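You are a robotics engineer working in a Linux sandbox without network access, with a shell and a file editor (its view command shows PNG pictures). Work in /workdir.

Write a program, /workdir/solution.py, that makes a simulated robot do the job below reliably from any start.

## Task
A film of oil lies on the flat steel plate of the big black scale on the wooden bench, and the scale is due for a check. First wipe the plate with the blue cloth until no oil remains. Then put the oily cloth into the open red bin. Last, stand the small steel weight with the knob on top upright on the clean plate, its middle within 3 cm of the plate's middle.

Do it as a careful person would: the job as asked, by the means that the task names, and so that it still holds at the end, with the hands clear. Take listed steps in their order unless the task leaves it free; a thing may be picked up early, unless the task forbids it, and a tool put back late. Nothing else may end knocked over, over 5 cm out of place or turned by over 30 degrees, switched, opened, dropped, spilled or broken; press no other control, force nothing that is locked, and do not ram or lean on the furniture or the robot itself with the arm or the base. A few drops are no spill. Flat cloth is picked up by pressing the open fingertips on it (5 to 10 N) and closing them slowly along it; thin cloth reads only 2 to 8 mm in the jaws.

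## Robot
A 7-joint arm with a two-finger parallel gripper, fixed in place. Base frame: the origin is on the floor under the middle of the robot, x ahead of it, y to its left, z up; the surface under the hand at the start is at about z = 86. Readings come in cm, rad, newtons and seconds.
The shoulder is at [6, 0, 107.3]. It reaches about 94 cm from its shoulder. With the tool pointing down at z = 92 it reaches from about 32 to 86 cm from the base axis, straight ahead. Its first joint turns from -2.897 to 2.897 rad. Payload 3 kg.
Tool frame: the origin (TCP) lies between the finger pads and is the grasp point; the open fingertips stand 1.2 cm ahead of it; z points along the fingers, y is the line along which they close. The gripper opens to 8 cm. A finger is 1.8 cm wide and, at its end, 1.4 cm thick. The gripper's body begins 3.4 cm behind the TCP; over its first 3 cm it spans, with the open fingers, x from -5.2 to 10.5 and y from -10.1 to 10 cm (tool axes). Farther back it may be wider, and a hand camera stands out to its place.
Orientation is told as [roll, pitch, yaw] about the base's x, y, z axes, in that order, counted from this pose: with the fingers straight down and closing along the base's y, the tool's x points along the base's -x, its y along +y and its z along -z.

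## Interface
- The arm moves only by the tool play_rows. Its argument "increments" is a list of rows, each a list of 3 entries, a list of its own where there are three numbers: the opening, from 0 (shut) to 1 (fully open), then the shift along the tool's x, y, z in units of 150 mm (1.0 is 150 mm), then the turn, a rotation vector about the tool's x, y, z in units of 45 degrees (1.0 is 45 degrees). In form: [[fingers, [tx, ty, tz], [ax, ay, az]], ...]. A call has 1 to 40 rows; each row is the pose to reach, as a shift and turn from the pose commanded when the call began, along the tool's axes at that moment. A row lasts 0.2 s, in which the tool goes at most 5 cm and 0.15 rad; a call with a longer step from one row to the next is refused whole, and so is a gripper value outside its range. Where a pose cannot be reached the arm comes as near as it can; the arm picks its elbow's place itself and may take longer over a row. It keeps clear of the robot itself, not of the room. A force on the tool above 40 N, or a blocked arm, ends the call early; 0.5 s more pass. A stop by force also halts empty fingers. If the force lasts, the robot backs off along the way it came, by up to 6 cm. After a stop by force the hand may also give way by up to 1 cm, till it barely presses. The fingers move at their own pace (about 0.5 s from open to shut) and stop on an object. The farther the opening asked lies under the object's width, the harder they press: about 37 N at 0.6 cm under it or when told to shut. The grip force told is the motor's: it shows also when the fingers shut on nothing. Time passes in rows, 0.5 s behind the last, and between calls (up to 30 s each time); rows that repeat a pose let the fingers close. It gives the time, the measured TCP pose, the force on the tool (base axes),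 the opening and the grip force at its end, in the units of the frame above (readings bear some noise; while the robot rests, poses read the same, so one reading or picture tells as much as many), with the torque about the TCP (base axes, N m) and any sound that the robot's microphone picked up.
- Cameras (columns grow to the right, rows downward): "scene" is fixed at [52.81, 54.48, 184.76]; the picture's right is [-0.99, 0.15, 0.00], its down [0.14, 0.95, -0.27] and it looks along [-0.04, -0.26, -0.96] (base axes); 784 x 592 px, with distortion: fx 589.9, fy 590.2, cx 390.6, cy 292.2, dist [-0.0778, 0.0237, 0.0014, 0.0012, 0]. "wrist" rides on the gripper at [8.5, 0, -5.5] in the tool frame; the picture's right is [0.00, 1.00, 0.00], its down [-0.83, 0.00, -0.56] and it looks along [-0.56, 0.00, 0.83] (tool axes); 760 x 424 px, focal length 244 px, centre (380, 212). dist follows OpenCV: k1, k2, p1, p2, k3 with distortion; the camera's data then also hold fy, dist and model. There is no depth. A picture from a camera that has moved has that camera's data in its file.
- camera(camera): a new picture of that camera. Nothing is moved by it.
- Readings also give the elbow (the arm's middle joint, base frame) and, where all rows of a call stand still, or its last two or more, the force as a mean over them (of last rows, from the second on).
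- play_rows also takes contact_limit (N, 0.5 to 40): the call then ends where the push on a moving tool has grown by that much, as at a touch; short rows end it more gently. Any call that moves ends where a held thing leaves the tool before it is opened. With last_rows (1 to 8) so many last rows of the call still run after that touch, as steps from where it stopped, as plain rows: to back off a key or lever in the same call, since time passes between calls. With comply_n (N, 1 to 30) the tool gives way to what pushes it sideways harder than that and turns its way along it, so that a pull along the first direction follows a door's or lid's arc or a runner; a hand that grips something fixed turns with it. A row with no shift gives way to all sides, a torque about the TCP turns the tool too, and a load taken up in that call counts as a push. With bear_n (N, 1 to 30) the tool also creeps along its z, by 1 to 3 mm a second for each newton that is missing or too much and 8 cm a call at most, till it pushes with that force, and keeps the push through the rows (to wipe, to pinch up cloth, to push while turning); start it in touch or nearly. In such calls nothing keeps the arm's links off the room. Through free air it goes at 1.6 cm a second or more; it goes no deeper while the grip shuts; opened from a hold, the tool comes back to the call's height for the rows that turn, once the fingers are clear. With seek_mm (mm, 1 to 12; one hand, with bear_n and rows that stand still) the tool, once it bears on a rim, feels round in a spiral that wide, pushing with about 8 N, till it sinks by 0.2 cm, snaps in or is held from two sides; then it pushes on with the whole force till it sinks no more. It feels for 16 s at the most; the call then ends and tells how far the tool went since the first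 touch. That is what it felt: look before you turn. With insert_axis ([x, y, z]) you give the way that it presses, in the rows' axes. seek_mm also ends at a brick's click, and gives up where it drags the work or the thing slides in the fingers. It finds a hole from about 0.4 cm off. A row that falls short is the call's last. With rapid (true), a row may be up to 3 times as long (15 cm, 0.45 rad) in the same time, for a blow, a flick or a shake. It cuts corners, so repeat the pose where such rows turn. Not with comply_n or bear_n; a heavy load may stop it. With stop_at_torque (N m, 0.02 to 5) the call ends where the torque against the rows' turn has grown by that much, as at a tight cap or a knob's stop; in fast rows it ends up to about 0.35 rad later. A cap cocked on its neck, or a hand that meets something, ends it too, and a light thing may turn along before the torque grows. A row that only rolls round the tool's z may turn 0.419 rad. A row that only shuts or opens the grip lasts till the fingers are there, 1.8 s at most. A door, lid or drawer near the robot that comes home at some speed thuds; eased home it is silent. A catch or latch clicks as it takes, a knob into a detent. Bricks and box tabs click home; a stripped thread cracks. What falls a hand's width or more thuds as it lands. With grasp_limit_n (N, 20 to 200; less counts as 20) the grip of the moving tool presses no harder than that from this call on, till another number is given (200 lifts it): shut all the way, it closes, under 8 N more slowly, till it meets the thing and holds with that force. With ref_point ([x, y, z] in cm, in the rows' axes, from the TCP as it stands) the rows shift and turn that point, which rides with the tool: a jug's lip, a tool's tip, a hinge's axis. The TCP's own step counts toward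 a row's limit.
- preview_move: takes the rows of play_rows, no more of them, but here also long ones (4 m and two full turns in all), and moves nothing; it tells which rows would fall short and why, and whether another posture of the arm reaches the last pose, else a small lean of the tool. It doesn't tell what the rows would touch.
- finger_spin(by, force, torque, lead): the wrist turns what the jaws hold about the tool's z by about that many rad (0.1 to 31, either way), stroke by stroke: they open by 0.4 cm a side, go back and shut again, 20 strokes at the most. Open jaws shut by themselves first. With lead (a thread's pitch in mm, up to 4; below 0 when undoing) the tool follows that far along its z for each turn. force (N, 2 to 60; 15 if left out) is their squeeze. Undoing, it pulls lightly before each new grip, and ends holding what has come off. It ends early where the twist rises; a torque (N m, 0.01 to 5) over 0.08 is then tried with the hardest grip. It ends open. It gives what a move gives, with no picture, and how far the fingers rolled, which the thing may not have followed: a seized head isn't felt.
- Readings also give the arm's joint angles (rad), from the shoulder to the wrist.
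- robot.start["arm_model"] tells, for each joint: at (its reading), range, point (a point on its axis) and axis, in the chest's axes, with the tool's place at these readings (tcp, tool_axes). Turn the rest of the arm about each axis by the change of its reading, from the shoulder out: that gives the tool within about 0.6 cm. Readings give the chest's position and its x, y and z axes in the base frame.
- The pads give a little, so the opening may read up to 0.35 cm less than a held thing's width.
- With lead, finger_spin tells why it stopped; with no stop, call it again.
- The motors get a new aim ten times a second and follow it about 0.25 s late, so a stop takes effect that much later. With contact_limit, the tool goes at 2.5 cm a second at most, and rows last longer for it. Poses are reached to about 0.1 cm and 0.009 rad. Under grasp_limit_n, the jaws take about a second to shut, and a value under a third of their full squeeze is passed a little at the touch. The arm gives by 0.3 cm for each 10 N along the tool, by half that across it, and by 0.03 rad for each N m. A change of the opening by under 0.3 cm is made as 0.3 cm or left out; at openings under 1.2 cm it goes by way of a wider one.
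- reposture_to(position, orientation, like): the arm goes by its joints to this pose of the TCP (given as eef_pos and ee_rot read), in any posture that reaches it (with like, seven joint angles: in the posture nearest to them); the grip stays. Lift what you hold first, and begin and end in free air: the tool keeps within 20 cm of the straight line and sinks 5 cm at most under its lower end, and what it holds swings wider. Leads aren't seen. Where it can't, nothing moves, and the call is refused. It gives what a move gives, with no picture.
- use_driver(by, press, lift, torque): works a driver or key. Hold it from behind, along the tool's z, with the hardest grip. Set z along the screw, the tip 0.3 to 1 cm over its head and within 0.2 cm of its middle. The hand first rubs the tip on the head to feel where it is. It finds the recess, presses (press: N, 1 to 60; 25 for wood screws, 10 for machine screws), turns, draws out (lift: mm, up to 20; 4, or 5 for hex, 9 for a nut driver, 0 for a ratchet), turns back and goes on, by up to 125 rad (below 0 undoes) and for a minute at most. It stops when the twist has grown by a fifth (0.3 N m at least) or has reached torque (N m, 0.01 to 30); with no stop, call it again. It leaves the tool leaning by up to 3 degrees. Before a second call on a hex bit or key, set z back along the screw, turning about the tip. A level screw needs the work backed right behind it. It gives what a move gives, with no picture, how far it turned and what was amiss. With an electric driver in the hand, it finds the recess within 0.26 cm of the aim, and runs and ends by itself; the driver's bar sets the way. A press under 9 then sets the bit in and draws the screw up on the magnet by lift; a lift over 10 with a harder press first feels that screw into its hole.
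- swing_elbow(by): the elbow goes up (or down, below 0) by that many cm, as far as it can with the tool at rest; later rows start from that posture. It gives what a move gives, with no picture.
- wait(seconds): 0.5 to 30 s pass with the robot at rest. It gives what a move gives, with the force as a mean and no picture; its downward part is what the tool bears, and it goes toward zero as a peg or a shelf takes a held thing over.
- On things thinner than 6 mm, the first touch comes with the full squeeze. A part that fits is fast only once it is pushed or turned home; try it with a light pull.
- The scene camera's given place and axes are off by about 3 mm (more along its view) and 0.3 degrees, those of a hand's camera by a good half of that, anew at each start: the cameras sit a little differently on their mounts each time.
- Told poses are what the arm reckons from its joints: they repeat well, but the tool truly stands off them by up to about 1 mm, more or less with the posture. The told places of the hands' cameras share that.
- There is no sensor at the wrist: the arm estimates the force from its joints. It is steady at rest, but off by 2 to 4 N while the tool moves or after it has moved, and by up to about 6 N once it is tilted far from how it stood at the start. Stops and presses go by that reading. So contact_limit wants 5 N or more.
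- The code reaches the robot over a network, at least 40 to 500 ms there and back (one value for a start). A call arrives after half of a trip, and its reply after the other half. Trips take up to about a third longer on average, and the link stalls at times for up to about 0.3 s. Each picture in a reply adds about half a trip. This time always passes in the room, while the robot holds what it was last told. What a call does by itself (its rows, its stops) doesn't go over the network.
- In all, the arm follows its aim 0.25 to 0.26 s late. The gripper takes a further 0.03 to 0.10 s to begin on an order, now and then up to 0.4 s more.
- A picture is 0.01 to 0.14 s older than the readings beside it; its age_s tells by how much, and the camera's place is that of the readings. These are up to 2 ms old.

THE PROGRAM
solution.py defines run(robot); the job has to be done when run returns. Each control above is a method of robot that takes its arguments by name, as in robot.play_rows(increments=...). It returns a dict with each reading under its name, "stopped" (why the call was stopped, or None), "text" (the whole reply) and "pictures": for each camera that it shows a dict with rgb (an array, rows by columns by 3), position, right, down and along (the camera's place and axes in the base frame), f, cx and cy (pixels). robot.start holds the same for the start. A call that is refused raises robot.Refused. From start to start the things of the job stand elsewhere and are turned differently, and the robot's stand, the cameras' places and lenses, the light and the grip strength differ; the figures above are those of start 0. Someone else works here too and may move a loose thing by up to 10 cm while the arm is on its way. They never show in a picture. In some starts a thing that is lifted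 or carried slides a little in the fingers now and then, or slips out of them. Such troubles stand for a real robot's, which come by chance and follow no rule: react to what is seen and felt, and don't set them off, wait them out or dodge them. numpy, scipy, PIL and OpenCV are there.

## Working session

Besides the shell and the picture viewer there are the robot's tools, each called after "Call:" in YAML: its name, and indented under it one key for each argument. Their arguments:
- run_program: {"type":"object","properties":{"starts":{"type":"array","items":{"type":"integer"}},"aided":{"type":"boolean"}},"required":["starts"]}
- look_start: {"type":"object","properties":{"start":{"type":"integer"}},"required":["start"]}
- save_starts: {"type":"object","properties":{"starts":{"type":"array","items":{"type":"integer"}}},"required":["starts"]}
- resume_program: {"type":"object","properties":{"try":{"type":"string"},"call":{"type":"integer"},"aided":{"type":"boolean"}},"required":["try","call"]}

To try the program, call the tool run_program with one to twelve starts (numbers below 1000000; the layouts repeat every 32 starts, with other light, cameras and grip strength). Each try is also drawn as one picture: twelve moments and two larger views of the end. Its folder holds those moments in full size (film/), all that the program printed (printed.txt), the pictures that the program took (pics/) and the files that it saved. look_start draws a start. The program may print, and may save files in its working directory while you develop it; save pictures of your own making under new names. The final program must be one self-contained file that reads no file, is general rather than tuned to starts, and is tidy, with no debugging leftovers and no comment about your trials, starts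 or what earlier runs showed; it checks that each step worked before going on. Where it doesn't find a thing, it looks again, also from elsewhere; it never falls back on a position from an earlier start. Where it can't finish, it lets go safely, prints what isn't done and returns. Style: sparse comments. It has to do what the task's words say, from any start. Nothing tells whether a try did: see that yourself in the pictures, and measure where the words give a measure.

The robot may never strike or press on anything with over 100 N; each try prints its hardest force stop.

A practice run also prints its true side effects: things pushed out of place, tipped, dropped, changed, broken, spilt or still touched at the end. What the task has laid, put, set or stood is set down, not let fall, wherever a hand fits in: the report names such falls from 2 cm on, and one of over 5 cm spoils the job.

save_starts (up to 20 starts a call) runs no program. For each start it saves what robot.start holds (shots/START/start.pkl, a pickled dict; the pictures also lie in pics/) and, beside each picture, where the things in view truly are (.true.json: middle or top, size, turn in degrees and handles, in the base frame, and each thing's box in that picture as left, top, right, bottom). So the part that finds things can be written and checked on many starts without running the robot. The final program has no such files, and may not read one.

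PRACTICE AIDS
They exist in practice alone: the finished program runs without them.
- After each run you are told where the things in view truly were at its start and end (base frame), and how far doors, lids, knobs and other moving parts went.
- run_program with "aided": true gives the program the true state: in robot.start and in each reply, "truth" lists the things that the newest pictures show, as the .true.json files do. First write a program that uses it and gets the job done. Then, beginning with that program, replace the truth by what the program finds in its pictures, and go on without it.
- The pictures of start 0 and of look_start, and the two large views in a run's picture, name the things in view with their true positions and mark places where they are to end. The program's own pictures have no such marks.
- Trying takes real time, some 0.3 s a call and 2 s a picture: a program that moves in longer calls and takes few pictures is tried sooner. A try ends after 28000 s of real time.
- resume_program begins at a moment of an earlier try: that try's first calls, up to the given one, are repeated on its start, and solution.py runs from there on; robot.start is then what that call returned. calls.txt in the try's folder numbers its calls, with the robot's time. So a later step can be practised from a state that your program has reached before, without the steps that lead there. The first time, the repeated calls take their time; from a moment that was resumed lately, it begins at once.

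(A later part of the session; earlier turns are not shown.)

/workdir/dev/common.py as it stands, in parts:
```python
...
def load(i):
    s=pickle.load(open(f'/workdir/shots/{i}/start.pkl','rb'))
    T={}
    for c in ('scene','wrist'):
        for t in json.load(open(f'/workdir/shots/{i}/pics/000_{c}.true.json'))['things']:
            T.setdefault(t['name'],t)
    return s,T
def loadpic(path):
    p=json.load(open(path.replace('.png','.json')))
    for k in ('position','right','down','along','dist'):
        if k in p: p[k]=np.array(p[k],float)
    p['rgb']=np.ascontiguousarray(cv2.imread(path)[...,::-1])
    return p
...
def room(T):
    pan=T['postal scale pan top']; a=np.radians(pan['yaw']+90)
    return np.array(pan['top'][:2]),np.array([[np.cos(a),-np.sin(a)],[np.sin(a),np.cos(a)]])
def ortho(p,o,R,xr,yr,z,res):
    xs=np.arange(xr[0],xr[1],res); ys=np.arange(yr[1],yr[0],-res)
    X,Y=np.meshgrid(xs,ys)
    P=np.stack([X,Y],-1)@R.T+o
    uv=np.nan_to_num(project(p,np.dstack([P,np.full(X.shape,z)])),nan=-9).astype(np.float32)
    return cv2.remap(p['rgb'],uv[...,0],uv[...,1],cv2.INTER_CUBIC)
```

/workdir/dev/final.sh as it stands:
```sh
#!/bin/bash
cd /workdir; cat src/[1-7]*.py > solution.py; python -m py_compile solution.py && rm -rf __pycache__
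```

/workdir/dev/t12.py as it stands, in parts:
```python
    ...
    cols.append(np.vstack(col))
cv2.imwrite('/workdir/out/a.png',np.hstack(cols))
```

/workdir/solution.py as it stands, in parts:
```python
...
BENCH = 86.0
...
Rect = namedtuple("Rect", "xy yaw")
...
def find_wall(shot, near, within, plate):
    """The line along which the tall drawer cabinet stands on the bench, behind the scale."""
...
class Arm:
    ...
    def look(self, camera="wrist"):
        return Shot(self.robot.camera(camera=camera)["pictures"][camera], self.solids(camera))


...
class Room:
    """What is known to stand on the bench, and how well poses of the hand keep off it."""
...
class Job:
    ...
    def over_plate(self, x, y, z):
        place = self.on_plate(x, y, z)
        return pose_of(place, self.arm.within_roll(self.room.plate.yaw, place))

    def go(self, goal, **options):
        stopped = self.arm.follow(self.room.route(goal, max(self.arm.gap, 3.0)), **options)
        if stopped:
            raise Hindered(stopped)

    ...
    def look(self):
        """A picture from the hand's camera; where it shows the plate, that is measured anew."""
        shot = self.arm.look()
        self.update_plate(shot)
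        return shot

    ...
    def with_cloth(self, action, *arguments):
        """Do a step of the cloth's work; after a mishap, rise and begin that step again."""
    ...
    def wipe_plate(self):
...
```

Call:
save_starts:
  starts: [332]

```text
shots/332: start.pkl, pics/000_scene.true.json, pics/000_wrist.true.json
```

```bash
cd /workdir; cp solution.py dev/final_v1.py; python - <<'E'
import pickle,numpy as np
s=pickle.load(open('shots/332/start.pkl','rb'))
m={k:np.array(v).tolist() for k,v in s['arm_model'].items()}
E={e[0]:e for e in pickle.load(open('dev/oilset.pkl','rb'))}; pl=E['028_start332'][1].tolist()
import glob
src=''.join(open(f).read() for f in sorted(glob.glob('src/[1-7]*.py')))
src+=f'''

def run(robot):
    robot.start.setdefault("arm_model", {m!r}); robot.start.setdefault("chest position", {list(map(float,s['chest position']))!r})
    job = Job.__new__(Job); job.robot = robot; job.arm = Arm(robot); job.arm.opening = 0.0; job.room = Room(job.arm)
    job.sightings = []; job.cloth_xy = None
    job.room.plate = Rect(np.array({pl[:2]!r}), {pl[2]!r})
    job.overview = job.arm.look("scene")
    job.room.bin = Rect(np.array([29.4, 47.7]), np.radians(92)); job.room.wall = find_wall(job.overview, job.room.plate.xy, 60, job.room.plate)
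    left = job.oil_left
    def told():
        oil = left(); print(job.arm.state["time_s"], "oil", None if oil is None else (len(oil) / 64, np.round(oil.mean(0), 1) if len(oil) else ""))
        return oil
    job.oil_left = told
    job.wipe_plate(); job.with_cloth(job.bin_cloth); job.go(job.over_plate(-2, 0, BENCH + 22)); job.look()
'''
open('solution.py','w').write(src)
E
```

```text
(no output)
```

Call:
resume_program:
  try: "028_start332"
  call: 41

```text
start 332: the program ran to its end; ended at 253 s after 42 calls; force stops 0; side effects: none; picture: runs/030_start332/film.png
truly, at the start (base frame, cm): microfiber cloth middle [48.2, 45.8, 86.1], its own corners [[38.4, 56.1, 86.2], [37.9, 36.6, 86.1], [57.1, 35.9, 86.1], [58.1, 55.5, 86.1]], 100% lying open; reject bin middle [29.4, 47.7, 88.7], turned 92.0 degrees; check weight middle [70.1, 40.0, 88.7], turned 141.0 degrees; postal scale pan top top [41.6, 16.0, 91.2], turned -90.0 degrees; postal scale pan middle [41.6, 16.0, 90.9], slid to 0.0 (shut -0.1, open 0.9); postal scale middle [38.1, 15.5, 87.7], turned -90.0 degrees; postal scale tare button middle [26.3, 6.8, 89.1], slid to -0.0 (shut 0.0, open 0.2); postal scale power switch middle [26.1, 25.4, 89.2], turned to -9.0 degrees (shut -9.0, open 9.0); insert press ram middle [75.0, -3.0, 113.6], slid to -0.0 (shut -0.2, open 7.2); sensor housing middle [50.0, -15.0, 87.2], turned -107.0 degrees; insert press lever middle [75.9, -8.8, 124.7], turned to -0.0 degrees (shut 0.0, open 75.0)
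truly, at the end (base frame, cm): microfiber cloth middle [29.9, 47.6, 88.1], its own corners [[28.0, 45.7, 86.4], [26.1, 40.5, 86.7], [28.2, 49.6, 86.9], [30.1, 53.3, 86.4]], 20% lying open; reject bin middle [29.4, 47.7, 88.7], turned 92.0 degrees; check weight middle [70.1, 40.0, 88.7], turned 141.0 degrees; postal scale pan top top [41.6, 16.0, 91.2], turned -90.0 degrees; postal scale pan middle [41.6, 16.0, 90.9], slid to -0.0 (shut -0.1, open 0.9); postal scale middle [38.1, 15.5, 87.7], turned -90.0 degrees; postal scale power switch middle [26.1, 25.4, 89.2], turned to -9.0 degrees (shut -9.0, open 9.0); sensor housing middle [50.0, -15.0, 87.2], turned -107.0 degrees; insert press power switch middle [75.6, 8.5, 90.8], turned to -9.0 degrees (shut -9.0, open 9.0); insert press ram middle [75.0, -3.0, 113.6], slid to -0.0 (shut -0.2, open 7.2); insert press sliding jig middle [72.7, -3.0, 88.2], slid to 0.0 (shut 0.0, open 10.0); sensor housing middle [50.0, -22.0, 87.2], turned -101.0 degrees
truly, parts that move: postal scale pan slides from -1 (shut) to 9 (open) mm: 0 at the start, 0 to 0.6 on the way, -0 at the end; postal scale tare button slides from 0 (shut) to 2 (open) mm: -0 at the start, -0 to -0 on the way, -0 at the end; postal scale power switch turns from -9 (shut) to 9 (open) degrees: -9 at the start, -9 to -9 on the way, -9 at the end; insert press ram slides from -2 (shut) to 72 (open) mm: -0 at the start, -0 to -0 on the way, -0 at the end; insert press lever turns from 0 (shut) to 75 (open) degrees: -0 at the start, -0 to -0 on the way, -0 at the end; insert press power switch turns from -9 (shut) to 9 (open) degrees: -9 at the start, -9 to -9 on the way, -9 at the end; insert press sliding jig slides from 0 (shut) to 100 (open) mm: 0 at the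 start, 0 to 0 on the way, 0 at the end; hardware cabinet magnets drawer slides from 0 (shut) to 125 (open) mm: 0 at the start, 0 to 0 on the way, 0 at the end
130.3 oil (0.65625, array([52.2, 25.4]))
219.8 oil (0.0, '')
```

```bash
cd /workdir; bash dev/final.sh; tail -15 solution.py; awk 'length>120{print FNR": "length}' solution.py; cd dev; python - <<'E'
from common import *
fs=sorted(glob.glob('/workdir/runs/030_start332/pics/*wrist.png')); print([f[-13:-10] for f in fs])
top=[];bot=[]
for f in fs[-7:]:
    p=loadpic(f)
    for o,h,res,dst in (([51.6,25.5],3.5,0.03,top),([41.6,16],14,0.12,bot)):
        im=ortho(p,np.array(o),np.eye(2),(-h,h),(-h,h),91.2,res)
        a=np.clip(im[...,::-1].astype(np.float32)*1.4,0,255).astype(np.uint8).copy(); cv2.putText(a,f[-13:-10],(5,18),0,.6,(0,255,255),1); dst.append(a)
cv2.imwrite('/workdir/out/a.png',np.vstack([np.hstack(top),np.hstack(bot)]))
E
```

```text
def run(robot):
    job = Job(robot)
    steps = [("finding the scale", job.survey), ("wiping the plate", job.wipe_plate),
             ("putting the cloth into the bin", lambda: job.with_cloth(job.bin_cloth)),
             ("standing the weight on the plate", job.stand_weight)]
    for k, (_, step) in enumerate(steps):
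        try:
            step()
        except (Failed, Hindered, robot.Refused) as trouble:
            print(f"Stopped: {trouble}. Not done: {'; '.join(name for name, _ in steps[k:])}.")
            job.let_go()
            return
    print("The plate is wiped, the cloth is in the bin and the weight stands on the plate.")
['062', '065', '095', '098', '100', '110', '112']
```

View /workdir/out/a.png

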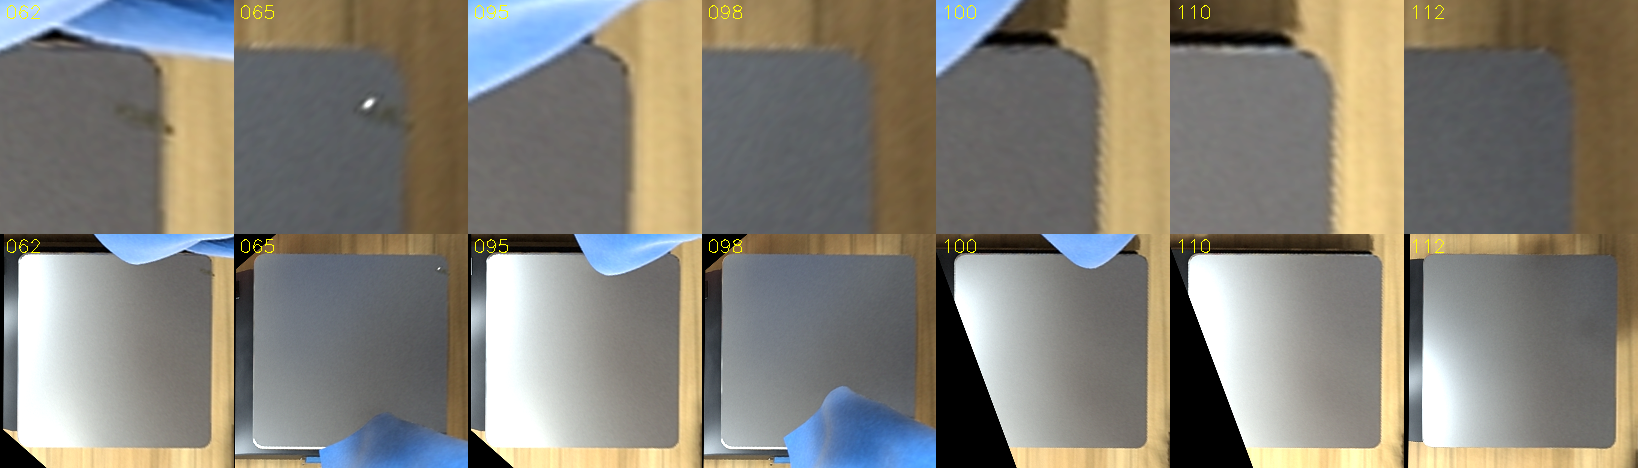

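Call:
run_program:
  starts: [352,355,358,361,364,367,368,371,375,377,378,382]

```text
start 352: the program ran to its end; ended at 169 s after 70 calls; force stops 0; side effects: none; picture: runs/031_start352/film.png
truly, at the start (base frame, cm): microfiber cloth middle [58.2, 55.8, 86.1], its own corners [[48.4, 66.1, 86.2], [47.9, 46.6, 86.1], [67.1, 45.9, 86.1], [68.1, 65.5, 86.1]], 100% lying open; reject bin middle [36.6, 52.7, 88.7], turned 81.0 degrees; check weight middle [82.2, 40.1, 88.7], turned -180.0 degrees; postal scale pan top top [51.6, 26.0, 91.2], turned -90.0 degrees; postal scale tare button middle [36.3, 16.8, 89.1], slid to -0.0 (shut 0.0, open 0.2); postal scale pan middle [51.6, 26.0, 90.9], slid to 0.0 (shut -0.1, open 0.9); postal scale power switch middle [36.1, 35.4, 89.2], turned to -9.0 degrees (shut -9.0, open 9.0); postal scale middle [48.1, 25.5, 87.7], turned -90.0 degrees; sensor housing middle [60.0, -5.0, 87.2], turned -107.0 degrees
truly, at the end (base frame, cm): microfiber cloth middle [36.1, 53.5, 88.0], its own corners [[35.6, 51.9, 86.4], [34.7, 53.3, 86.4], [35.9, 53.0, 87.3], [34.2, 58.8, 86.6]], 23% lying open; reject bin middle [36.6, 52.7, 88.7], turned 81.0 degrees; check weight middle [51.8, 26.0, 93.9], turned 180.0 degrees; postal scale pan top top [51.6, 26.0, 91.2], turned -90.0 degrees; postal scale pan middle [51.6, 26.0, 90.9], slid to 0.01 (shut -0.1, open 0.9); postal scale middle [48.1, 25.5, 87.7], turned -90.0 degrees; postal scale power switch middle [36.1, 35.4, 89.2], turned to -9.0 degrees (shut -9.0, open 9.0); postal scale tare button middle [36.3, 16.8, 89.1], slid to -0.0 (shut 0.0, open 0.2); insert press power switch middle [85.6, 18.5, 90.8], turned to -9.0 degrees (shut -9.0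, open 9.0); insert press ram middle [85.0, 7.0, 113.6], slid to -0.0 (shut -0.2, open 7.2); sensor housing middle [60.0, -5.0, 87.2], turned -107.0 degrees; washer middle [91.0, 31.0, 93.9], turned -90.0 degrees; insert press sliding jig middle [82.7, 7.0, 88.2], slid to 0.0 (shut 0.0, open 10.0); disc magnet middle [92.0, 39.0, 107.6], turned -90.0 degrees; disc magnet middle [92.0, 41.5, 107.6], turned -90.0 degrees; star knob middle [91.5, 41.5, 101.8], turned -6.0 degrees
truly, parts that move: postal scale tare button slides from 0 (shut) to 2 (open) mm: -0 at the start, -0 to -0 on the way, -0 at the end; postal scale pan slides from -1 (shut) to 9 (open) mm: 0 at the start, 0 to 0.4 on the way, 0.1 at the end; postal scale power switch turns from -9 (shut) to 9 (open) degrees: -9 at the start, -9 to -9 on the way, -9 at the end; insert press ram slides from -2 (shut) to 72 (open) mm: -0 at the start, -0 to -0 on the way, -0 at the end; insert press power switch turns from -9 (shut) to 9 (open) degrees: -9 at the start, -9 to -9 on the way, -9 at the end; insert press sliding jig slides from 0 (shut) to 100 (open) mm: 0 at the start, 0 to 0 on the way, 0 at the end; color fan deck purple leaf turns from -80 (shut) to 80 (open) degrees: 42 at the start, 42 to 42 on the way, 42 at the end; color fan deck pink leaf turns from -80 (shut) to 80 (open) degrees: 30 at the start, 30 to 30 on the way, 30 at the end
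The plate is wiped, the cloth is in the bin and the weight stands on the plate.

start 355: the program ran to its end; ended at 243 s after 87 calls; force stops 0; side effects: none; picture: runs/031_start355/film.png
truly, at the start (base frame, cm): microfiber cloth middle [53.2, 50.8, 86.1], its own corners [[43.4, 61.1, 86.2], [42.9, 41.6, 86.1], [62.1, 40.9, 86.1], [63.1, 60.5, 86.1]], 100% lying open; reject bin middle [31.6, 45.4, 88.7], turned 70.0 degrees; check weight middle [70.2, 23.8, 88.7], turned 149.0 degrees; postal scale pan top top [46.6, 21.0, 91.2], turned -90.0 degrees; postal scale pan middle [46.6, 21.0, 90.9], slid to 0.0 (shut -0.1, open 0.9); postal scale middle [43.1, 20.5, 87.7], turned -90.0 degrees; postal scale power switch middle [31.1, 30.4, 89.2], turned to -9.0 degrees (shut -9.0, open 9.0); insert press ram middle [80.0, 2.0, 113.6], slid to -0.0 (shut -0.2, open 7.2); hardware cabinet springs drawer middle [90.2, 26.0, 108.8], slid to 0.0 (shut 0.0, open 12.5); star knob middle [86.5, 36.5, 101.8], turned -6.0 degrees
truly, at the end (base frame, cm): microfiber cloth middle [31.2, 45.2, 88.1], its own corners [[30.0, 45.1, 86.5], [28.2, 44.8, 86.9], [32.5, 46.4, 86.5], [31.9, 50.4, 87.6]], 23% lying open; reject bin middle [31.6, 45.4, 88.7], turned 70.0 degrees; check weight middle [46.4, 21.0, 93.9], turned -177.0 degrees; postal scale pan top top [46.6, 21.0, 91.2], turned -90.0 degrees; postal scale pan middle [46.6, 21.0, 90.9], slid to 0.01 (shut -0.1, open 0.9); postal scale middle [43.1, 20.5, 87.7], turned -90.0 degrees; postal scale power switch middle [31.1, 30.4, 89.2], turned to -9.0 degrees (shut -9.0, open 9.0); insert press power switch middle [80.6, 13.5, 90.8], turned to -9.0 degrees (shut -9.0, open 9.0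); insert press ram middle [80.0, 2.0, 113.6], slid to -0.0 (shut -0.2, open 7.2); sensor housing middle [55.0, -10.0, 87.2], turned -107.0 degrees; insert press sliding jig middle [77.7, 2.0, 88.2], slid to 0.0 (shut 0.0, open 10.0); star knob middle [86.5, 36.5, 101.8], turned -6.0 degrees; hardware cabinet springs drawer middle [90.2, 26.0, 108.8], slid to 0.0 (shut 0.0, open 12.5); hardware cabinet clips drawer middle [90.2, 26.0, 102.0], slid to 0.0 (shut 0.0, open 12.5); nut middle [86.0, 36.5, 94.1], turned -90.0 degrees; washer middle [89.5, 26.0, 93.9], turned -90.0 degrees
truly, parts that move: postal scale pan slides from -1 (shut) to 9 (open) mm: 0 at the start, 0 to 0.6 on the way, 0.1 at the end; postal scale power switch turns from -9 (shut) to 9 (open) degrees: -9 at the start, -9 to -9 on the way, -9 at the end; insert press ram slides from -2 (shut) to 72 (open) mm: -0 at the start, -0 to -0 on the way, -0 at the end; hardware cabinet springs drawer slides from 0 (shut) to 125 (open) mm: 0 at the start, 0 to 0 on the way, 0 at the end; insert press power switch turns from -9 (shut) to 9 (open) degrees: -9 at the start, -9 to -9 on the way, -9 at the end; insert press sliding jig slides from 0 (shut) to 100 (open) mm: 0 at the start, 0 to 0 on the way, 0 at the end; color fan deck purple leaf turns from -80 (shut) to 80 (open) degrees: 42 at the start, 42 to 42 on the way, 42 at the end; color fan deck pink leaf turns from -80 (shut) to 80 (open) degrees: 30 at the start, 30 to 30 on the way, 30 at the end
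Trying again: the weight slipped out
The plate is wiped, the cloth is in the bin and the weight stands on the plate.

start 358: the program ran to its end; ended at 180 s after 70 calls; force stops 0; side effects: none; picture: runs/031_start358/film.png
truly, at the start (base frame, cm): microfiber cloth middle [58.2, 50.8, 86.1], its own corners [[48.4, 61.1, 86.2], [47.9, 41.6, 86.1], [67.1, 40.9, 86.1], [68.1, 60.5, 86.1]], 100% lying open; reject bin middle [36.0, 45.3, 88.7], turned 84.0 degrees; check weight middle [70.5, 43.7, 88.7], turned -156.0 degrees; postal scale pan top top [51.6, 21.0, 91.2], turned -90.0 degrees; postal scale pan middle [51.6, 21.0, 90.9], slid to 0.0 (shut -0.1, open 0.9); postal scale middle [48.1, 20.5, 87.7], turned -90.0 degrees; postal scale tare button middle [36.3, 11.8, 89.1], slid to -0.0 (shut 0.0, open 0.2); insert press ram middle [85.0, 2.0, 113.6], slid to -0.0 (shut -0.2, open 7.2); postal scale power switch middle [36.1, 30.4, 89.2], turned to -9.0 degrees (shut -9.0, open 9.0); sensor housing middle [60.0, -10.0, 87.2], turned -107.0 degrees; insert press power switch middle [85.6, 13.5, 90.8], turned to -9.0 degrees (shut -9.0, open 9.0); insert press sliding jig middle [82.7, 2.0, 88.2], slid to 0.0 (shut 0.0, open 10.0)
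truly, at the end (base frame, cm): microfiber cloth middle [35.7, 45.3, 87.9], its own corners [[37.1, 48.7, 86.4], [37.0, 41.3, 86.4], [34.6, 46.0, 86.5], [34.7, 48.4, 86.5]], 22% lying open; reject bin middle [36.0, 45.3, 88.7], turned 84.0 degrees; check weight middle [51.6, 21.1, 93.9], turned -151.0 degrees; postal scale pan top top [51.6, 21.0, 91.2], turned -90.0 degrees; postal scale pan middle [51.6, 21.0, 90.9], slid to 0.01 (shut -0.1, open 0.9); postal scale middle [48.1, 20.5, 87.7], turned -90.0 degrees; postal scale power switch middle [36.1, 30.4, 89.2], turned to -9.0 degrees (shut -9.0, open 9.0); insert press power switch middle [85.6, 13.5, 90.8], turned to -9.0 degrees (shut -9.0, open 9.0); insert press ram middle [85.0, 2.0, 113.6], slid to -0.0 (shut -0.2, open 7.2); sensor housing middle [60.0, -10.0, 87.2], turned -107.0 degrees; washer middle [91.0, 26.0, 93.9], turned -90.0 degrees; insert press sliding jig middle [82.7, 2.0, 88.2], slid to 0.0 (shut 0.0, open 10.0); disc magnet middle [92.0, 36.5, 107.6], turned -90.0 degrees; star knob middle [91.5, 36.5, 101.8], turned -6.0 degrees; hardware cabinet springs drawer middle [95.2, 26.0, 108.8], slid to 0.0 (shut 0.0, open 12.5); disc magnet middle [92.0, 39.0, 107.6], turned -90.0 degrees
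truly, parts that move: postal scale pan slides from -1 (shut) to 9 (open) mm: 0 at the start, 0 to 0.7 on the way, 0.1 at the end; postal scale tare button slides from 0 (shut) to 2 (open) mm: -0 at the start, -0 to -0 on the way, -0 at the end; insert press ram slides from -2 (shut) to 72 (open) mm: -0 at the start, -0 to -0 on the way, -0 at the end; postal scale power switch turns from -9 (shut) to 9 (open) degrees: -9 at the start, -9 to -9 on the way, -9 at the end; insert press power switch turns from -9 (shut) to 9 (open) degrees: -9 at the start, -9 to -9 on the way, -9 at the end; insert press sliding jig slides from 0 (shut) to 100 (open) mm: 0 at the start, 0 to 0 on the way, 0 at the end; color fan deck purple leaf turns from -80 (shut) to 80 (open) degrees: 42 at the start, 42 to 42 on the way, 42 at the end; color fan deck pink leaf turns from -80 (shut) to 80 (open) degrees: 30 at the start, 30 to 30 on the way, 30 at the end
The plate is wiped, the cloth is in the bin and the weight stands on the plate.

start 361: the program ran to its end; ended at 187 s after 77 calls; force stops 0; side effects: none; picture: runs/031_start361/film.png
truly, at the start (base frame, cm): microfiber cloth middle [48.2, 45.8, 86.1], its own corners [[38.4, 56.1, 86.2], [37.9, 36.6, 86.1], [57.1, 35.9, 86.1], [58.1, 55.5, 86.1]], 100% lying open; reject bin middle [28.7, 45.8, 88.7], turned 12.0 degrees; check weight middle [74.1, 26.3, 88.7], turned 3.0 degrees; postal scale pan top top [41.6, 16.0, 91.2], turned -90.0 degrees; magnifier lamp head middle [9.0, 55.4, 120.7], turned to 0.1 degrees (shut -45.0, open 45.0); postal scale power switch middle [26.1, 25.4, 89.2], turned to -9.0 degrees (shut -9.0, open 9.0); color fan deck purple leaf middle [40.2, 62.3,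 89.1], turned to 42.0 degrees (shut -80.0, open 80.0); color fan deck pink leaf middle [39.3, 63.2, 88.8], turned to 30.0 degrees (shut -80.0, open 80.0); postal scale pan middle [41.6, 16.0, 90.9], slid to 0.0 (shut -0.1, open 0.9); color fan deck red leaf middle [38.6, 64.2, 88.4], turned to 18.0 degrees (shut -80.0, open 80.0); postal scale middle [38.1, 15.5, 87.7], turned -90.0 degrees; color fan deck orange leaf middle [38.2, 65.4, 88.1], turned to 6.0 degrees (shut -80.0, open 80.0); color fan deck yellow leaf middle [37.9, 66.6, 87.7], turned to -6.0 degrees (shut -80.0, open 80.0); color fan deck middle [38.0, 66.0, 87.8], turned -80.0 degrees; color fan deck green leaf middle [38.0, 67.9, 87.3], turned to -18.0 degrees (shut -80.0, open 80.0); color fan deck teal leaf middle [38.3, 69.1, 87.0], turned to -30.0 degrees (shut -80.0, open 80.0)
truly, at the end (base frame, cm): microfiber cloth middle [28.6, 45.0, 88.4], its own corners [[27.6, 47.5, 86.4], [26.3, 44.1, 86.4], [28.0, 43.3, 86.4], [33.7, 45.6, 87.1]], 22% lying open; reject bin middle [28.7, 45.8, 88.7], turned 12.0 degrees; check weight middle [41.0, 16.1, 93.9], turned 138.0 degrees; postal scale pan top top [41.6, 16.0, 91.2], turned -90.0 degrees; postal scale pan middle [41.6, 16.0, 90.9], slid to 0.01 (shut -0.1, open 0.9); postal scale middle [38.1, 15.5, 87.7], turned -90.0 degrees; postal scale power switch middle [26.1, 25.4, 89.2], turned to -9.0 degrees (shut -9.0, open 9.0); insert press power switch middle [75.6, 8.5, 90.8], turned to -9.0 degrees (shut -9.0, open 9.0); insert press ram middle [75.0, -3.0, 113.6], slid to -0.0 (shut -0.2, open 7.2); sensor housing middle [50.0, -15.0, 87.2], turned -107.0 degrees; insert press sliding jig middle [72.7, -3.0, 88.2], slid to 0.0 (shut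 0.0, open 10.0); hardware cabinet springs drawer middle [85.2, 21.0, 108.8], slid to 0.0 (shut 0.0, open 12.5); hardware cabinet clips drawer middle [85.2, 21.0, 102.0], slid to 0.0 (shut 0.0, open 12.5); nut middle [81.0, 31.5, 94.1], turned -90.0 degrees; washer middle [84.5, 21.0, 93.9], turned -90.0 degrees; hardware cabinet washers drawer middle [85.2, 21.0, 95.2], slid to 0.0 (shut 0.0, open 12.5)
truly, parts that move: magnifier lamp head turns from -45 (shut) to 45 (open) degrees: 0.1 at the start, 0.1 to 0.1 on the way, 0.1 at the end; postal scale power switch turns from -9 (shut) to 9 (open) degrees: -9 at the start, -9 to -9 on the way, -9 at the end; color fan deck purple leaf turns from -80 (shut) to 80 (open) degrees: 42 at the start, 42 to 42 on the way, 42 at the end; color fan deck pink leaf turns from -80 (shut) to 80 (open) degrees: 30 at the start, 30 to 30 on the way, 30 at the end; postal scale pan slides from -1 (shut) to 9 (open) mm: 0 at the start, 0 to 0.7 on the way, 0.1 at the end; color fan deck red leaf turns from -80 (shut) to 80 (open) degrees: 18 at the start, 18 to 18 on the way, 18 at the end; color fan deck orange leaf turns from -80 (shut) to 80 (open) degrees: 6 at the start, 6 to 6 on the way, 6 at the end; color fan deck yellow leaf turns from -80 (shut) to 80 (open) degrees: -6 at the start, -6 to -6 on the way, -6 at the end
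Trying again: stopped in row 1: the arm was blocked (arm near the robot's body); the commanded pose is now the measured one
The plate is wiped, the cloth is in the bin and the weight stands on the plate.

start 364: the program ran to its end; ended at 195 s after 70 calls; force stops 0; side effects: none; picture: runs/031_start364/film.png
truly, at the start (base frame, cm): microfiber cloth middle [48.2, 45.8, 86.1], its own corners [[38.4, 56.1, 86.2], [37.9, 36.6, 86.1], [57.1, 35.9, 86.1], [58.1, 55.5, 86.1]], 100% lying open; reject bin middle [29.4, 47.7, 88.7], turned 92.0 degrees; check weight middle [70.1, 40.0, 88.7], turned 141.0 degrees; postal scale pan top top [41.6, 16.0, 91.2], turned -90.0 degrees; insert press ram middle [75.0, -3.0, 113.6], slid to -0.0 (shut -0.2, open 7.2); postal scale pan middle [41.6, 16.0, 90.9], slid to 0.0 (shut -0.1, open 0.9); sensor housing middle [50.0, -15.0, 87.2], turned -107.0 degrees; postal scale middle [38.1, 15.5, 87.7], turned -90.0 degrees; postal scale tare button middle [26.3, 6.8, 89.1], slid to -0.0 (shut 0.0, open 0.2); sensor housing middle [50.0, -22.0, 87.2], turned -101.0 degrees; insert press sliding jig middle [72.7, -3.0, 88.2], slid to 0.0 (shut 0.0, open 10.0); insert press power switch middle [75.6, 8.5, 90.8], turned to -9.0 degrees (shut -9.0, open 9.0); idler wheel middle [50.0, -32.0, 86.8], turned -90.0 degrees; arbor press ram middle [75.0, -32.0, 110.7], slid to 0.0 (shut -0.2, open 7.2); postal scale power switch middle [26.1, 25.4, 89.2], turned to -9.0 degrees (shut -9.0, open 9.0)
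truly, at the end (base frame, cm): microfiber cloth middle [29.4, 46.7, 88.1], its own corners [[30.5, 46.1, 86.6], [25.2, 44.3, 86.5], [27.2, 48.0, 86.5], [32.0, 52.4, 86.4]], 22% lying open; reject bin middle [29.4, 47.7, 88.7], turned 92.0 degrees; check weight middle [40.9, 16.3, 93.9], turned -98.0 degrees; postal scale pan top top [41.6, 16.0, 91.2], turned -90.0 degrees; postal scale pan middle [41.6, 16.0, 90.9], slid to 0.01 (shut -0.1, open 0.9); postal scale middle [38.1, 15.5, 87.7], turned -90.0 degrees; postal scale power switch middle [26.1, 25.4, 89.2], turned to -9.0 degrees (shut -9.0, open 9.0); postal scale tare button middle [26.3, 6.8, 89.1], slid to -0.0 (shut 0.0, open 0.2); insert press power switch middle [75.6, 8.5, 90.8], turned to -9.0 degrees (shut -9.0, open 9.0); insert press ram middle [75.0, -3.0, 113.6], slid to -0.0 (shut -0.2, open 7.2); sensor housing middle [50.0, -15.0, 87.2], turned -107.0 degrees; washer middle [81.0, 21.0, 93.9], turned -90.0 degrees; insert press sliding jig middle [72.7, -3.0, 88.2], slid to 0.0 (shut 0.0, open 10.0); disc magnet middle [82.0, 29.0, 107.6], turned -90.0 degrees; disc magnet middle [82.0, 31.5, 107.6], turned -90.0 degrees; star knob middle [81.5, 31.5, 101.8], turned -6.0 degrees
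truly, parts that move: insert press ram slides from -2 (shut) to 72 (open) mm: -0 at the start, -0 to -0 on the way, -0 at the end; postal scale pan slides from -1 (shut) to 9 (open) mm: 0 at the start, 0 to 0.6 on the way, 0.1 at the end; postal scale tare button slides from 0 (shut) to 2 (open) mm: -0 at the start, -0 to -0 on the way, -0 at the end; insert press sliding jig slides from 0 (shut) to 100 (open) mm: 0 at the start, 0 to 0 on the way, 0 at the end; insert press power switch turns from -9 (shut) to 9 (open) degrees: -9 at the start, -9 to -9 on the way, -9 at the end; arbor press ram slides from -2 (shut) to 72 (open) mm: 0 at the start, 0 to 0 on the way, 0 at the end; postal scale power switch turns from -9 (shut) to 9 (open) degrees: -9 at the start, -9 to -9 on the way, -9 at the end; color fan deck purple leaf turns from -80 (shut) to 80 (open) degrees: 42 at the start, 42 to 42 on the way, 42 at the end
The plate is wiped, the cloth is in the bin and the weight stands on the plate.

start 367: the program ran to its end; ended at 220 s after 79 calls; force stops 0; side effects: none; picture: runs/031_start367/film.png
truly, at the start (base frame, cm): microfiber cloth middle [53.2, 50.8, 86.1], its own corners [[43.4, 61.1, 86.2], [42.9, 41.6, 86.1], [62.1, 40.9, 86.1], [63.1, 60.5, 86.1]], 100% lying open; reject bin middle [32.1, 56.0, 88.7], turned -117.0 degrees; check weight middle [75.7, 45.2, 88.7], turned 160.0 degrees; postal scale pan top top [46.6, 21.0, 91.2], turned -90.0 degrees; magnifier lamp head middle [14.0, 60.4, 120.7], turned to 0.1 degrees (shut -45.0, open 45.0); postal scale power switch middle [31.1, 30.4, 89.2], turned to -9.0 degrees (shut -9.0, open 9.0); postal scale pan middle [46.6, 21.0, 90.9], slid to 0.0 (shut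 -0.1, open 0.9); postal scale middle [43.1, 20.5, 87.7], turned -90.0 degrees; postal scale tare button middle [31.3, 11.8, 89.1], slid to -0.0 (shut 0.0, open 0.2)
truly, at the end (base frame, cm): microfiber cloth middle [32.0, 55.4, 88.6], its own corners [[31.7, 55.9, 86.4], [24.7, 51.2, 86.4], [30.9, 58.6, 86.4], [36.6, 58.4, 86.5]], 21% lying open; reject bin middle [32.1, 56.0, 88.7], turned -117.0 degrees; check weight middle [46.2, 21.1, 93.9], turned -100.0 degrees; postal scale pan top top [46.6, 21.0, 91.2], turned -90.0 degrees; postal scale pan middle [46.6, 21.0, 90.9], slid to 0.01 (shut -0.1, open 0.9); postal scale middle [43.1, 20.5, 87.7], turned -90.0 degrees; postal scale power switch middle [31.1, 30.4, 89.2], turned to -9.0 degrees (shut -9.0, open 9.0); insert press power switch middle [80.6, 13.5, 90.8], turned to -9.0 degrees (shut -9.0, open 9.0); insert press ram middle [80.0, 2.0, 113.6], slid to -0.0 (shut -0.2, open 7.2); sensor housing middle [55.0, -10.0, 87.2], turned -107.0 degrees; washer middle [86.0, 26.0, 93.9], turned -90.0 degrees; insert press sliding jig middle [77.7, 2.0, 88.2], slid to 0.0 (shut 0.0, open 10.0); star knob middle [86.5, 36.5, 101.8], turned -6.0 degrees; hardware cabinet springs drawer middle [90.2, 26.0, 108.8], slid to 0.0 (shut 0.0, open 12.5); hardware cabinet clips drawer middle [90.2, 26.0, 102.0], slid to 0.0 (shut 0.0, open 12.5); nut middle [86.0, 36.5, 94.1], turned -90.0 degrees
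truly, parts that move: magnifier lamp head turns from -45 (shut) to 45 (open) degrees: 0.1 at the start, 0.1 to 0.1 on the way, 0.1 at the end; postal scale power switch turns from -9 (shut) to 9 (open) degrees: -9 at the start, -9 to -9 on the way, -9 at the end; postal scale pan slides from -1 (shut) to 9 (open) mm: 0 at the start, 0 to 0.6 on the way, 0.1 at the end; postal scale tare button slides from 0 (shut) to 2 (open) mm: -0 at the start, -0 to -0 on the way, -0 at the end; insert press ram slides from -2 (shut) to 72 (open) mm: -0 at the start, -0 to -0 on the way, -0 at the end; insert press power switch turns from -9 (shut) to 9 (open) degrees: -9 at the start, -9 to -9 on the way, -9 at the end; color fan deck purple leaf turns from -80 (shut) to 80 (open) degrees: 42 at the start, 42 to 42 on the way, 42 at the end; color fan deck pink leaf turns from -80 (shut) to 80 (open) degrees: 30 at the start, 30 to 30 on the way, 30 at the end
Trying again: the weight is not where it was seen
The plate is wiped, the cloth is in the bin and the weight stands on the plate.

start 368: the program ran to its end; ended at 180 s after 82 calls; force stops 0; side effects: none; picture: runs/031_start368/film.png
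truly, at the start (base frame, cm): microfiber cloth middle [53.2, 45.8, 86.1], its own corners [[43.4, 56.1, 86.2], [42.9, 36.6, 86.1], [62.1, 35.9, 86.1], [63.1, 55.5, 86.1]], 100% lying open; reject bin middle [33.4, 44.3, 88.7], turned -104.0 degrees; check weight middle [74.1, 48.3, 88.7], turned -170.0 degrees; postal scale pan top top [46.6, 16.0, 91.2], turned -90.0 degrees; magnifier lamp head middle [14.0, 55.4, 120.7], turned to 0.1 degrees (shut -45.0, open 45.0); safety goggles middle [-1.0, 53.0, 89.7], turned 0.0 degrees; insulating tape middle [-10.0, 40.0, 86.9], turned -90.0 degrees; postal scale power switch middle [31.1, 25.4, 89.2], turned to -9.0 degrees (shut -9.0, open 9.0); sticky notes middle [-25.0, 42.0, 86.5], turned -10.0 degrees; postal scale tare button middle [31.3, 6.8, 89.1], slid to -0.0 (shut 0.0, open 0.2)
truly, at the end (base frame, cm): microfiber cloth middle [32.9, 44.2, 88.0], its own corners [[34.0, 46.9, 86.4], [31.4, 39.4, 86.8], [30.6, 43.6, 86.4], [31.9, 48.7, 86.9]], 27% lying open; reject bin middle [33.4, 44.3, 88.7], turned -104.0 degrees; check weight middle [46.5, 15.8, 93.9], turned 165.0 degrees; postal scale pan top top [46.6, 16.0, 91.2], turned -90.0 degrees; postal scale pan middle [46.6, 16.0, 90.9], slid to 0.01 (shut -0.1, open 0.9); postal scale middle [43.1, 15.5, 87.7], turned -90.0 degrees; postal scale power switch middle [31.1, 25.4, 89.2], turned to -9.0 degrees (shut -9.0, open 9.0); insert press power switch middle [80.6, 8.5, 90.8], turned to -9.0 degrees (shut -9.0, open 9.0); insert press ram middle [80.0, -3.0, 113.6], slid to -0.0 (shut -0.2, open 7.2); sensor housing middle [55.0, -15.0, 87.2], turned -107.0 degrees; insert press sliding jig middle [77.7, -3.0, 88.2], slid to 0.0 (shut 0.0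, open 10.0); hardware cabinet springs drawer middle [90.2, 21.0, 108.8], slid to 0.0 (shut 0.0, open 12.5); hardware cabinet clips drawer middle [90.2, 21.0, 102.0], slid to 0.0 (shut 0.0, open 12.5); nut middle [86.0, 31.5, 94.1], turned -90.0 degrees; washer middle [89.5, 21.0, 93.9], turned -90.0 degrees; hardware cabinet washers drawer middle [90.2, 21.0, 95.2], slid to 0.0 (shut 0.0, open 12.5)
truly, parts that move: magnifier lamp head turns from -45 (shut) to 45 (open) degrees: 0.1 at the start, 0.1 to 0.1 on the way, 0.1 at the end; postal scale power switch turns from -9 (shut) to 9 (open) degrees: -9 at the start, -9 to -9 on the way, -9 at the end; postal scale tare button slides from 0 (shut) to 2 (open) mm: -0 at the start, -0 to -0 on the way, -0 at the end; postal scale pan slides from -1 (shut) to 9 (open) mm: 0 at the start, 0 to 0.6 on the way, 0.1 at the end; insert press ram slides from -2 (shut) to 72 (open) mm: -0 at the start, -0 to -0 on the way, -0 at the end; insert press power switch turns from -9 (shut) to 9 (open) degrees: -9 at the start, -9 to -9 on the way, -9 at the end; hardware cabinet magnets drawer slides from 0 (shut) to 125 (open) mm: 0 at the start, 0 to 0 on the way, 0 at the end; hardware cabinet knobs drawer slides from 0 (shut) to 125 (open) mm: 0 at the start, 0 to 0 on the way, 0 at the end
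Trying again: the weight is not where it was seen
The plate is wiped, the cloth is in the bin and the weight stands on the plate.

start 371: the program ran to its end; ended at 223 s after 82 calls; force stops 0; side effects: none; picture: runs/031_start371/film.png
truly, at the start (base frame, cm): microfiber cloth middle [53.2, 50.8, 86.1], its own corners [[43.4, 61.1, 86.2], [42.9, 41.6, 86.1], [62.1, 40.9, 86.1], [63.1, 60.5, 86.1]], 100% lying open; reject bin middle [31.6, 56.6, 88.7], turned 85.0 degrees; check weight middle [72.6, 15.5, 88.7], turned 9.0 degrees; postal scale pan top top [46.6, 21.0, 91.2], turned -90.0 degrees; magnifier lamp head middle [14.0, 60.4, 120.7], turned to 0.1 degrees (shut -45.0, open 45.0); safety goggles middle [-1.0, 58.0, 89.7], turned 0.0 degrees; magnifier lamp arm middle [14.0, 83.9, 118.7], turned to 0.0 degrees (shut -50.0, open 50.0); postal scale power switch middle [31.1, 30.4, 89.2], turned to -9.0 degrees (shut -9.0, open 9.0); insulating tape middle [-10.0, 45.0, 86.9], turned -90.0 degrees; flux bottle middle [-2.0, 75.0, 91.5], turned 0.0 degrees
truly, at the end (base frame, cm): microfiber cloth middle [31.7, 56.3, 88.4], its own corners [[30.0, 57.7, 86.6], [28.2, 52.5, 86.6], [32.8, 59.9, 86.4], [26.2, 59.8, 86.4]], 24% lying open; reject bin middle [31.6, 56.6, 88.7], turned 85.0 degrees; check weight middle [46.5, 21.0, 93.9], turned 14.0 degrees; postal scale pan top top [46.6, 21.0, 91.2], turned -90.0 degrees; postal scale pan middle [46.6, 21.0, 90.9], slid to 0.01 (shut -0.1, open 0.9); postal scale middle [43.1, 20.5, 87.7], turned -90.0 degrees; postal scale power switch middle [31.1, 30.4, 89.2], turned to -9.0 degrees (shut -9.0, open 9.0); postal scale tare button middle [31.3, 11.8, 89.1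], slid to -0.0 (shut 0.0, open 0.2); insert press power switch middle [80.6, 13.5, 90.8], turned to -9.0 degrees (shut -9.0, open 9.0); insert press ram middle [80.0, 2.0, 113.6], slid to -0.0 (shut -0.2, open 7.2); sensor housing middle [55.0, -10.0, 87.2], turned -107.0 degrees; insert press sliding jig middle [77.7, 2.0, 88.2], slid to 0.0 (shut 0.0, open 10.0); hardware cabinet springs drawer middle [90.2, 26.0, 108.8], slid to 0.0 (shut 0.0, open 12.5); hardware cabinet clips drawer middle [90.2, 26.0, 102.0], slid to 0.0 (shut 0.0, open 12.5); nut middle [86.0, 36.5, 94.1], turned -90.0 degrees; washer middle [89.5, 26.0, 93.9], turned -90.0 degrees
truly, parts that move: magnifier lamp head turns from -45 (shut) to 45 (open) degrees: 0.1 at the start, 0.1 to 0.1 on the way, 0.1 at the end; magnifier lamp arm turns from -50 (shut) to 50 (open) degrees: 0 at the start, 0 to 0 on the way, 0 at the end; postal scale power switch turns from -9 (shut) to 9 (open) degrees: -9 at the start, -9 to -9 on the way, -9 at the end; postal scale pan slides from -1 (shut) to 9 (open) mm: 0 at the start, 0 to 0.6 on the way, 0.1 at the end; postal scale tare button slides from 0 (shut) to 2 (open) mm: -0 at the start, -0 to -0 on the way, -0 at the end; insert press power switch turns from -9 (shut) to 9 (open) degrees: -9 at the start, -9 to -9 on the way, -9 at the end; insert press sliding jig slides from 0 (shut) to 100 (open) mm: 0 at the start, 0 to 0 on the way, 0 at the end; insert press ram slides from -2 (shut) to 72 (open) mm: -0 at the start, -0 to -0 on the way, -0 at the end
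Trying again: the weight is not where it was seen
The plate is wiped, the cloth is in the bin and the weight stands on the plate.

start 375: the program ran to its end; ended at 197 s after 70 calls; force stops 0; side effects: none; picture: runs/031_start375/film.png
truly, at the start (base frame, cm): microfiber cloth middle [58.2, 55.8, 86.1], its own corners [[48.4, 66.1, 86.2], [47.9, 46.6, 86.1], [67.1, 45.9, 86.1], [68.1, 65.5, 86.1]], 100% lying open; reject bin middle [36.9, 58.2, 88.7], turned -176.0 degrees; check weight middle [74.1, 50.8, 88.7], turned -41.0 degrees; postal scale pan top top [51.6, 26.0, 91.2], turned -90.0 degrees; postal scale tare button middle [36.3, 16.8, 89.1], slid to -0.0 (shut 0.0, open 0.2); postal scale pan middle [51.6, 26.0, 90.9], slid to 0.0 (shut -0.1, open 0.9); sensor housing middle [60.0, -5.0, 87.2], turned -107.0 degrees; postal scale middle [48.1, 25.5, 87.7], turned -90.0 degrees; sensor housing middle [60.0, -12.0, 87.2], turned -101.0 degrees; insert press ram middle [85.0, 7.0, 113.6], slid to -0.0 (shut -0.2, open 7.2); insert press lever middle [85.9, 1.2, 124.7], turned to -0.0 degrees (shut 0.0, open 75.0); idler wheel middle [60.0, -22.0, 86.8], turned -90.0 degrees; postal scale power switch middle [36.1, 35.4, 89.2], turned to -9.0 degrees (shut -9.0, open 9.0); insert press sliding jig middle [82.7, 7.0, 88.2], slid to 0.0 (shut 0.0, open 10.0)
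truly, at the end (base frame, cm): microfiber cloth middle [36.6, 57.0, 88.4], its own corners [[36.5, 63.2, 86.5], [34.0, 56.8, 86.4], [37.8, 56.1, 86.4], [41.6, 56.1, 86.7]], 23% lying open; reject bin middle [36.9, 58.2, 88.7], turned -176.0 degrees; check weight middle [51.6, 26.0, 93.9], turned -41.0 degrees; postal scale pan top top [51.6, 26.0, 91.2], turned -90.0 degrees; postal scale pan middle [51.6, 26.0, 90.9], slid to 0.01 (shut -0.1, open 0.9); postal scale middle [48.1, 25.6, 87.7], turned -90.0 degrees; postal scale power switch middle [36.1, 35.4, 89.2], turned to -9.0 degrees (shut -9.0, open 9.0); insert press power switch middle [85.6, 18.5, 90.8], turned to -9.0 degrees (shut -9.0, open 9.0); insert press ram middle [85.0, 7.0, 113.6], slid to -0.0 (shut -0.2, open 7.2); sensor housing middle [60.0, -5.0, 87.2], turned -107.0 degrees; disc magnet middle [92.0, 39.0, 107.6], turned -90.0 degrees; insert press sliding jig middle [82.7, 7.0, 88.2], slid to 0.0 (shut 0.0, open 10.0); star knob middle [91.5, 41.5, 101.8], turned -6.0 degrees; hardware cabinet springs drawer middle [95.2, 31.0, 108.8], slid to 0.0 (shut 0.0, open 12.5); hardware cabinet clips drawer middle [95.2, 31.0, 102.0], slid to 0.0 (shut 0.0, open 12.5); nut middle [91.0, 41.5, 94.1], turned -90.0 degrees
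truly, parts that move: postal scale tare button slides from 0 (shut) to 2 (open) mm: -0 at the start, -0 to -0 on the way, -0 at the end; postal scale pan slides from -1 (shut) to 9 (open) mm: 0 at the start, 0 to 0.6 on the way, 0.1 at the end; insert press ram slides from -2 (shut) to 72 (open) mm: -0 at the start, -0 to -0 on the way, -0 at the end; insert press lever turns from 0 (shut) to 75 (open) degrees: -0 at the start, -0 to -0 on the way, -0 at the end; postal scale power switch turns from -9 (shut) to 9 (open) degrees: -9 at the start, -9 to -9 on the way, -9 at the end; insert press sliding jig slides from 0 (shut) to 100 (open) mm: 0 at the start, 0 to 0 on the way, 0 at the end; insert press power switch turns from -9 (shut) to 9 (open) degrees: -9 at the start, -9 to -9 on the way, -9 at the end; color fan deck purple leaf turns from -80 (shut) to 80 (open) degrees: 42 at the start, 42 to 42 on the way, 42 at the end
The plate is wiped, the cloth is in the bin and the weight stands on the plate.

start 377: the program ran to its end; ended at 202 s after 70 calls; force stops 0; side effects: none; picture: runs/031_start377/film.png
truly, at the start (base frame, cm): microfiber cloth middle [45.8, -48.2, 86.1], its own corners [[56.1, -38.4, 86.2], [36.6, -37.9, 86.1], [35.9, -57.2, 86.1], [55.5, -58.1, 86.1]], 100% lying open; reject bin middle [39.4, -26.8, 88.7], turned 111.0 degrees; check weight middle [36.2, -66.8, 88.7], turned 47.0 degrees; postal scale pan top top [16.0, -41.6, 91.2], turned 180.0 degrees; postal scale pan middle [16.0, -41.6, 90.9], slid to 0.0 (shut -0.1, open 0.9); postal scale middle [15.5, -38.1, 87.7], turned 180.0 degrees; postal scale tare button middle [6.8, -26.3, 89.1], slid to -0.0 (shut 0.0, open 0.2); postal scale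 power switch middle [25.4, -26.1, 89.2], turned to -9.0 degrees (shut -9.0, open 9.0); insert press ram middle [-3.0, -75.0, 113.6], slid to -0.0 (shut -0.2, open 7.2); insert press power switch middle [8.5, -75.6, 90.8], turned to -9.0 degrees (shut -9.0, open 9.0); insert press sliding jig middle [-3.0, -72.7, 88.2], slid to 0.0 (shut 0.0, open 10.0); hardware cabinet springs drawer middle [21.0, -85.2, 108.8], slid to 0.0 (shut 0.0, open 12.5); washer middle [21.0, -81.0, 93.9], turned 180.0 degrees; hardware cabinet clips drawer middle [21.0, -85.2, 102.0], slid to 0.0 (shut 0.0, open 12.5); disc magnet middle [31.5, -82.0, 107.6], turned 180.0 degrees
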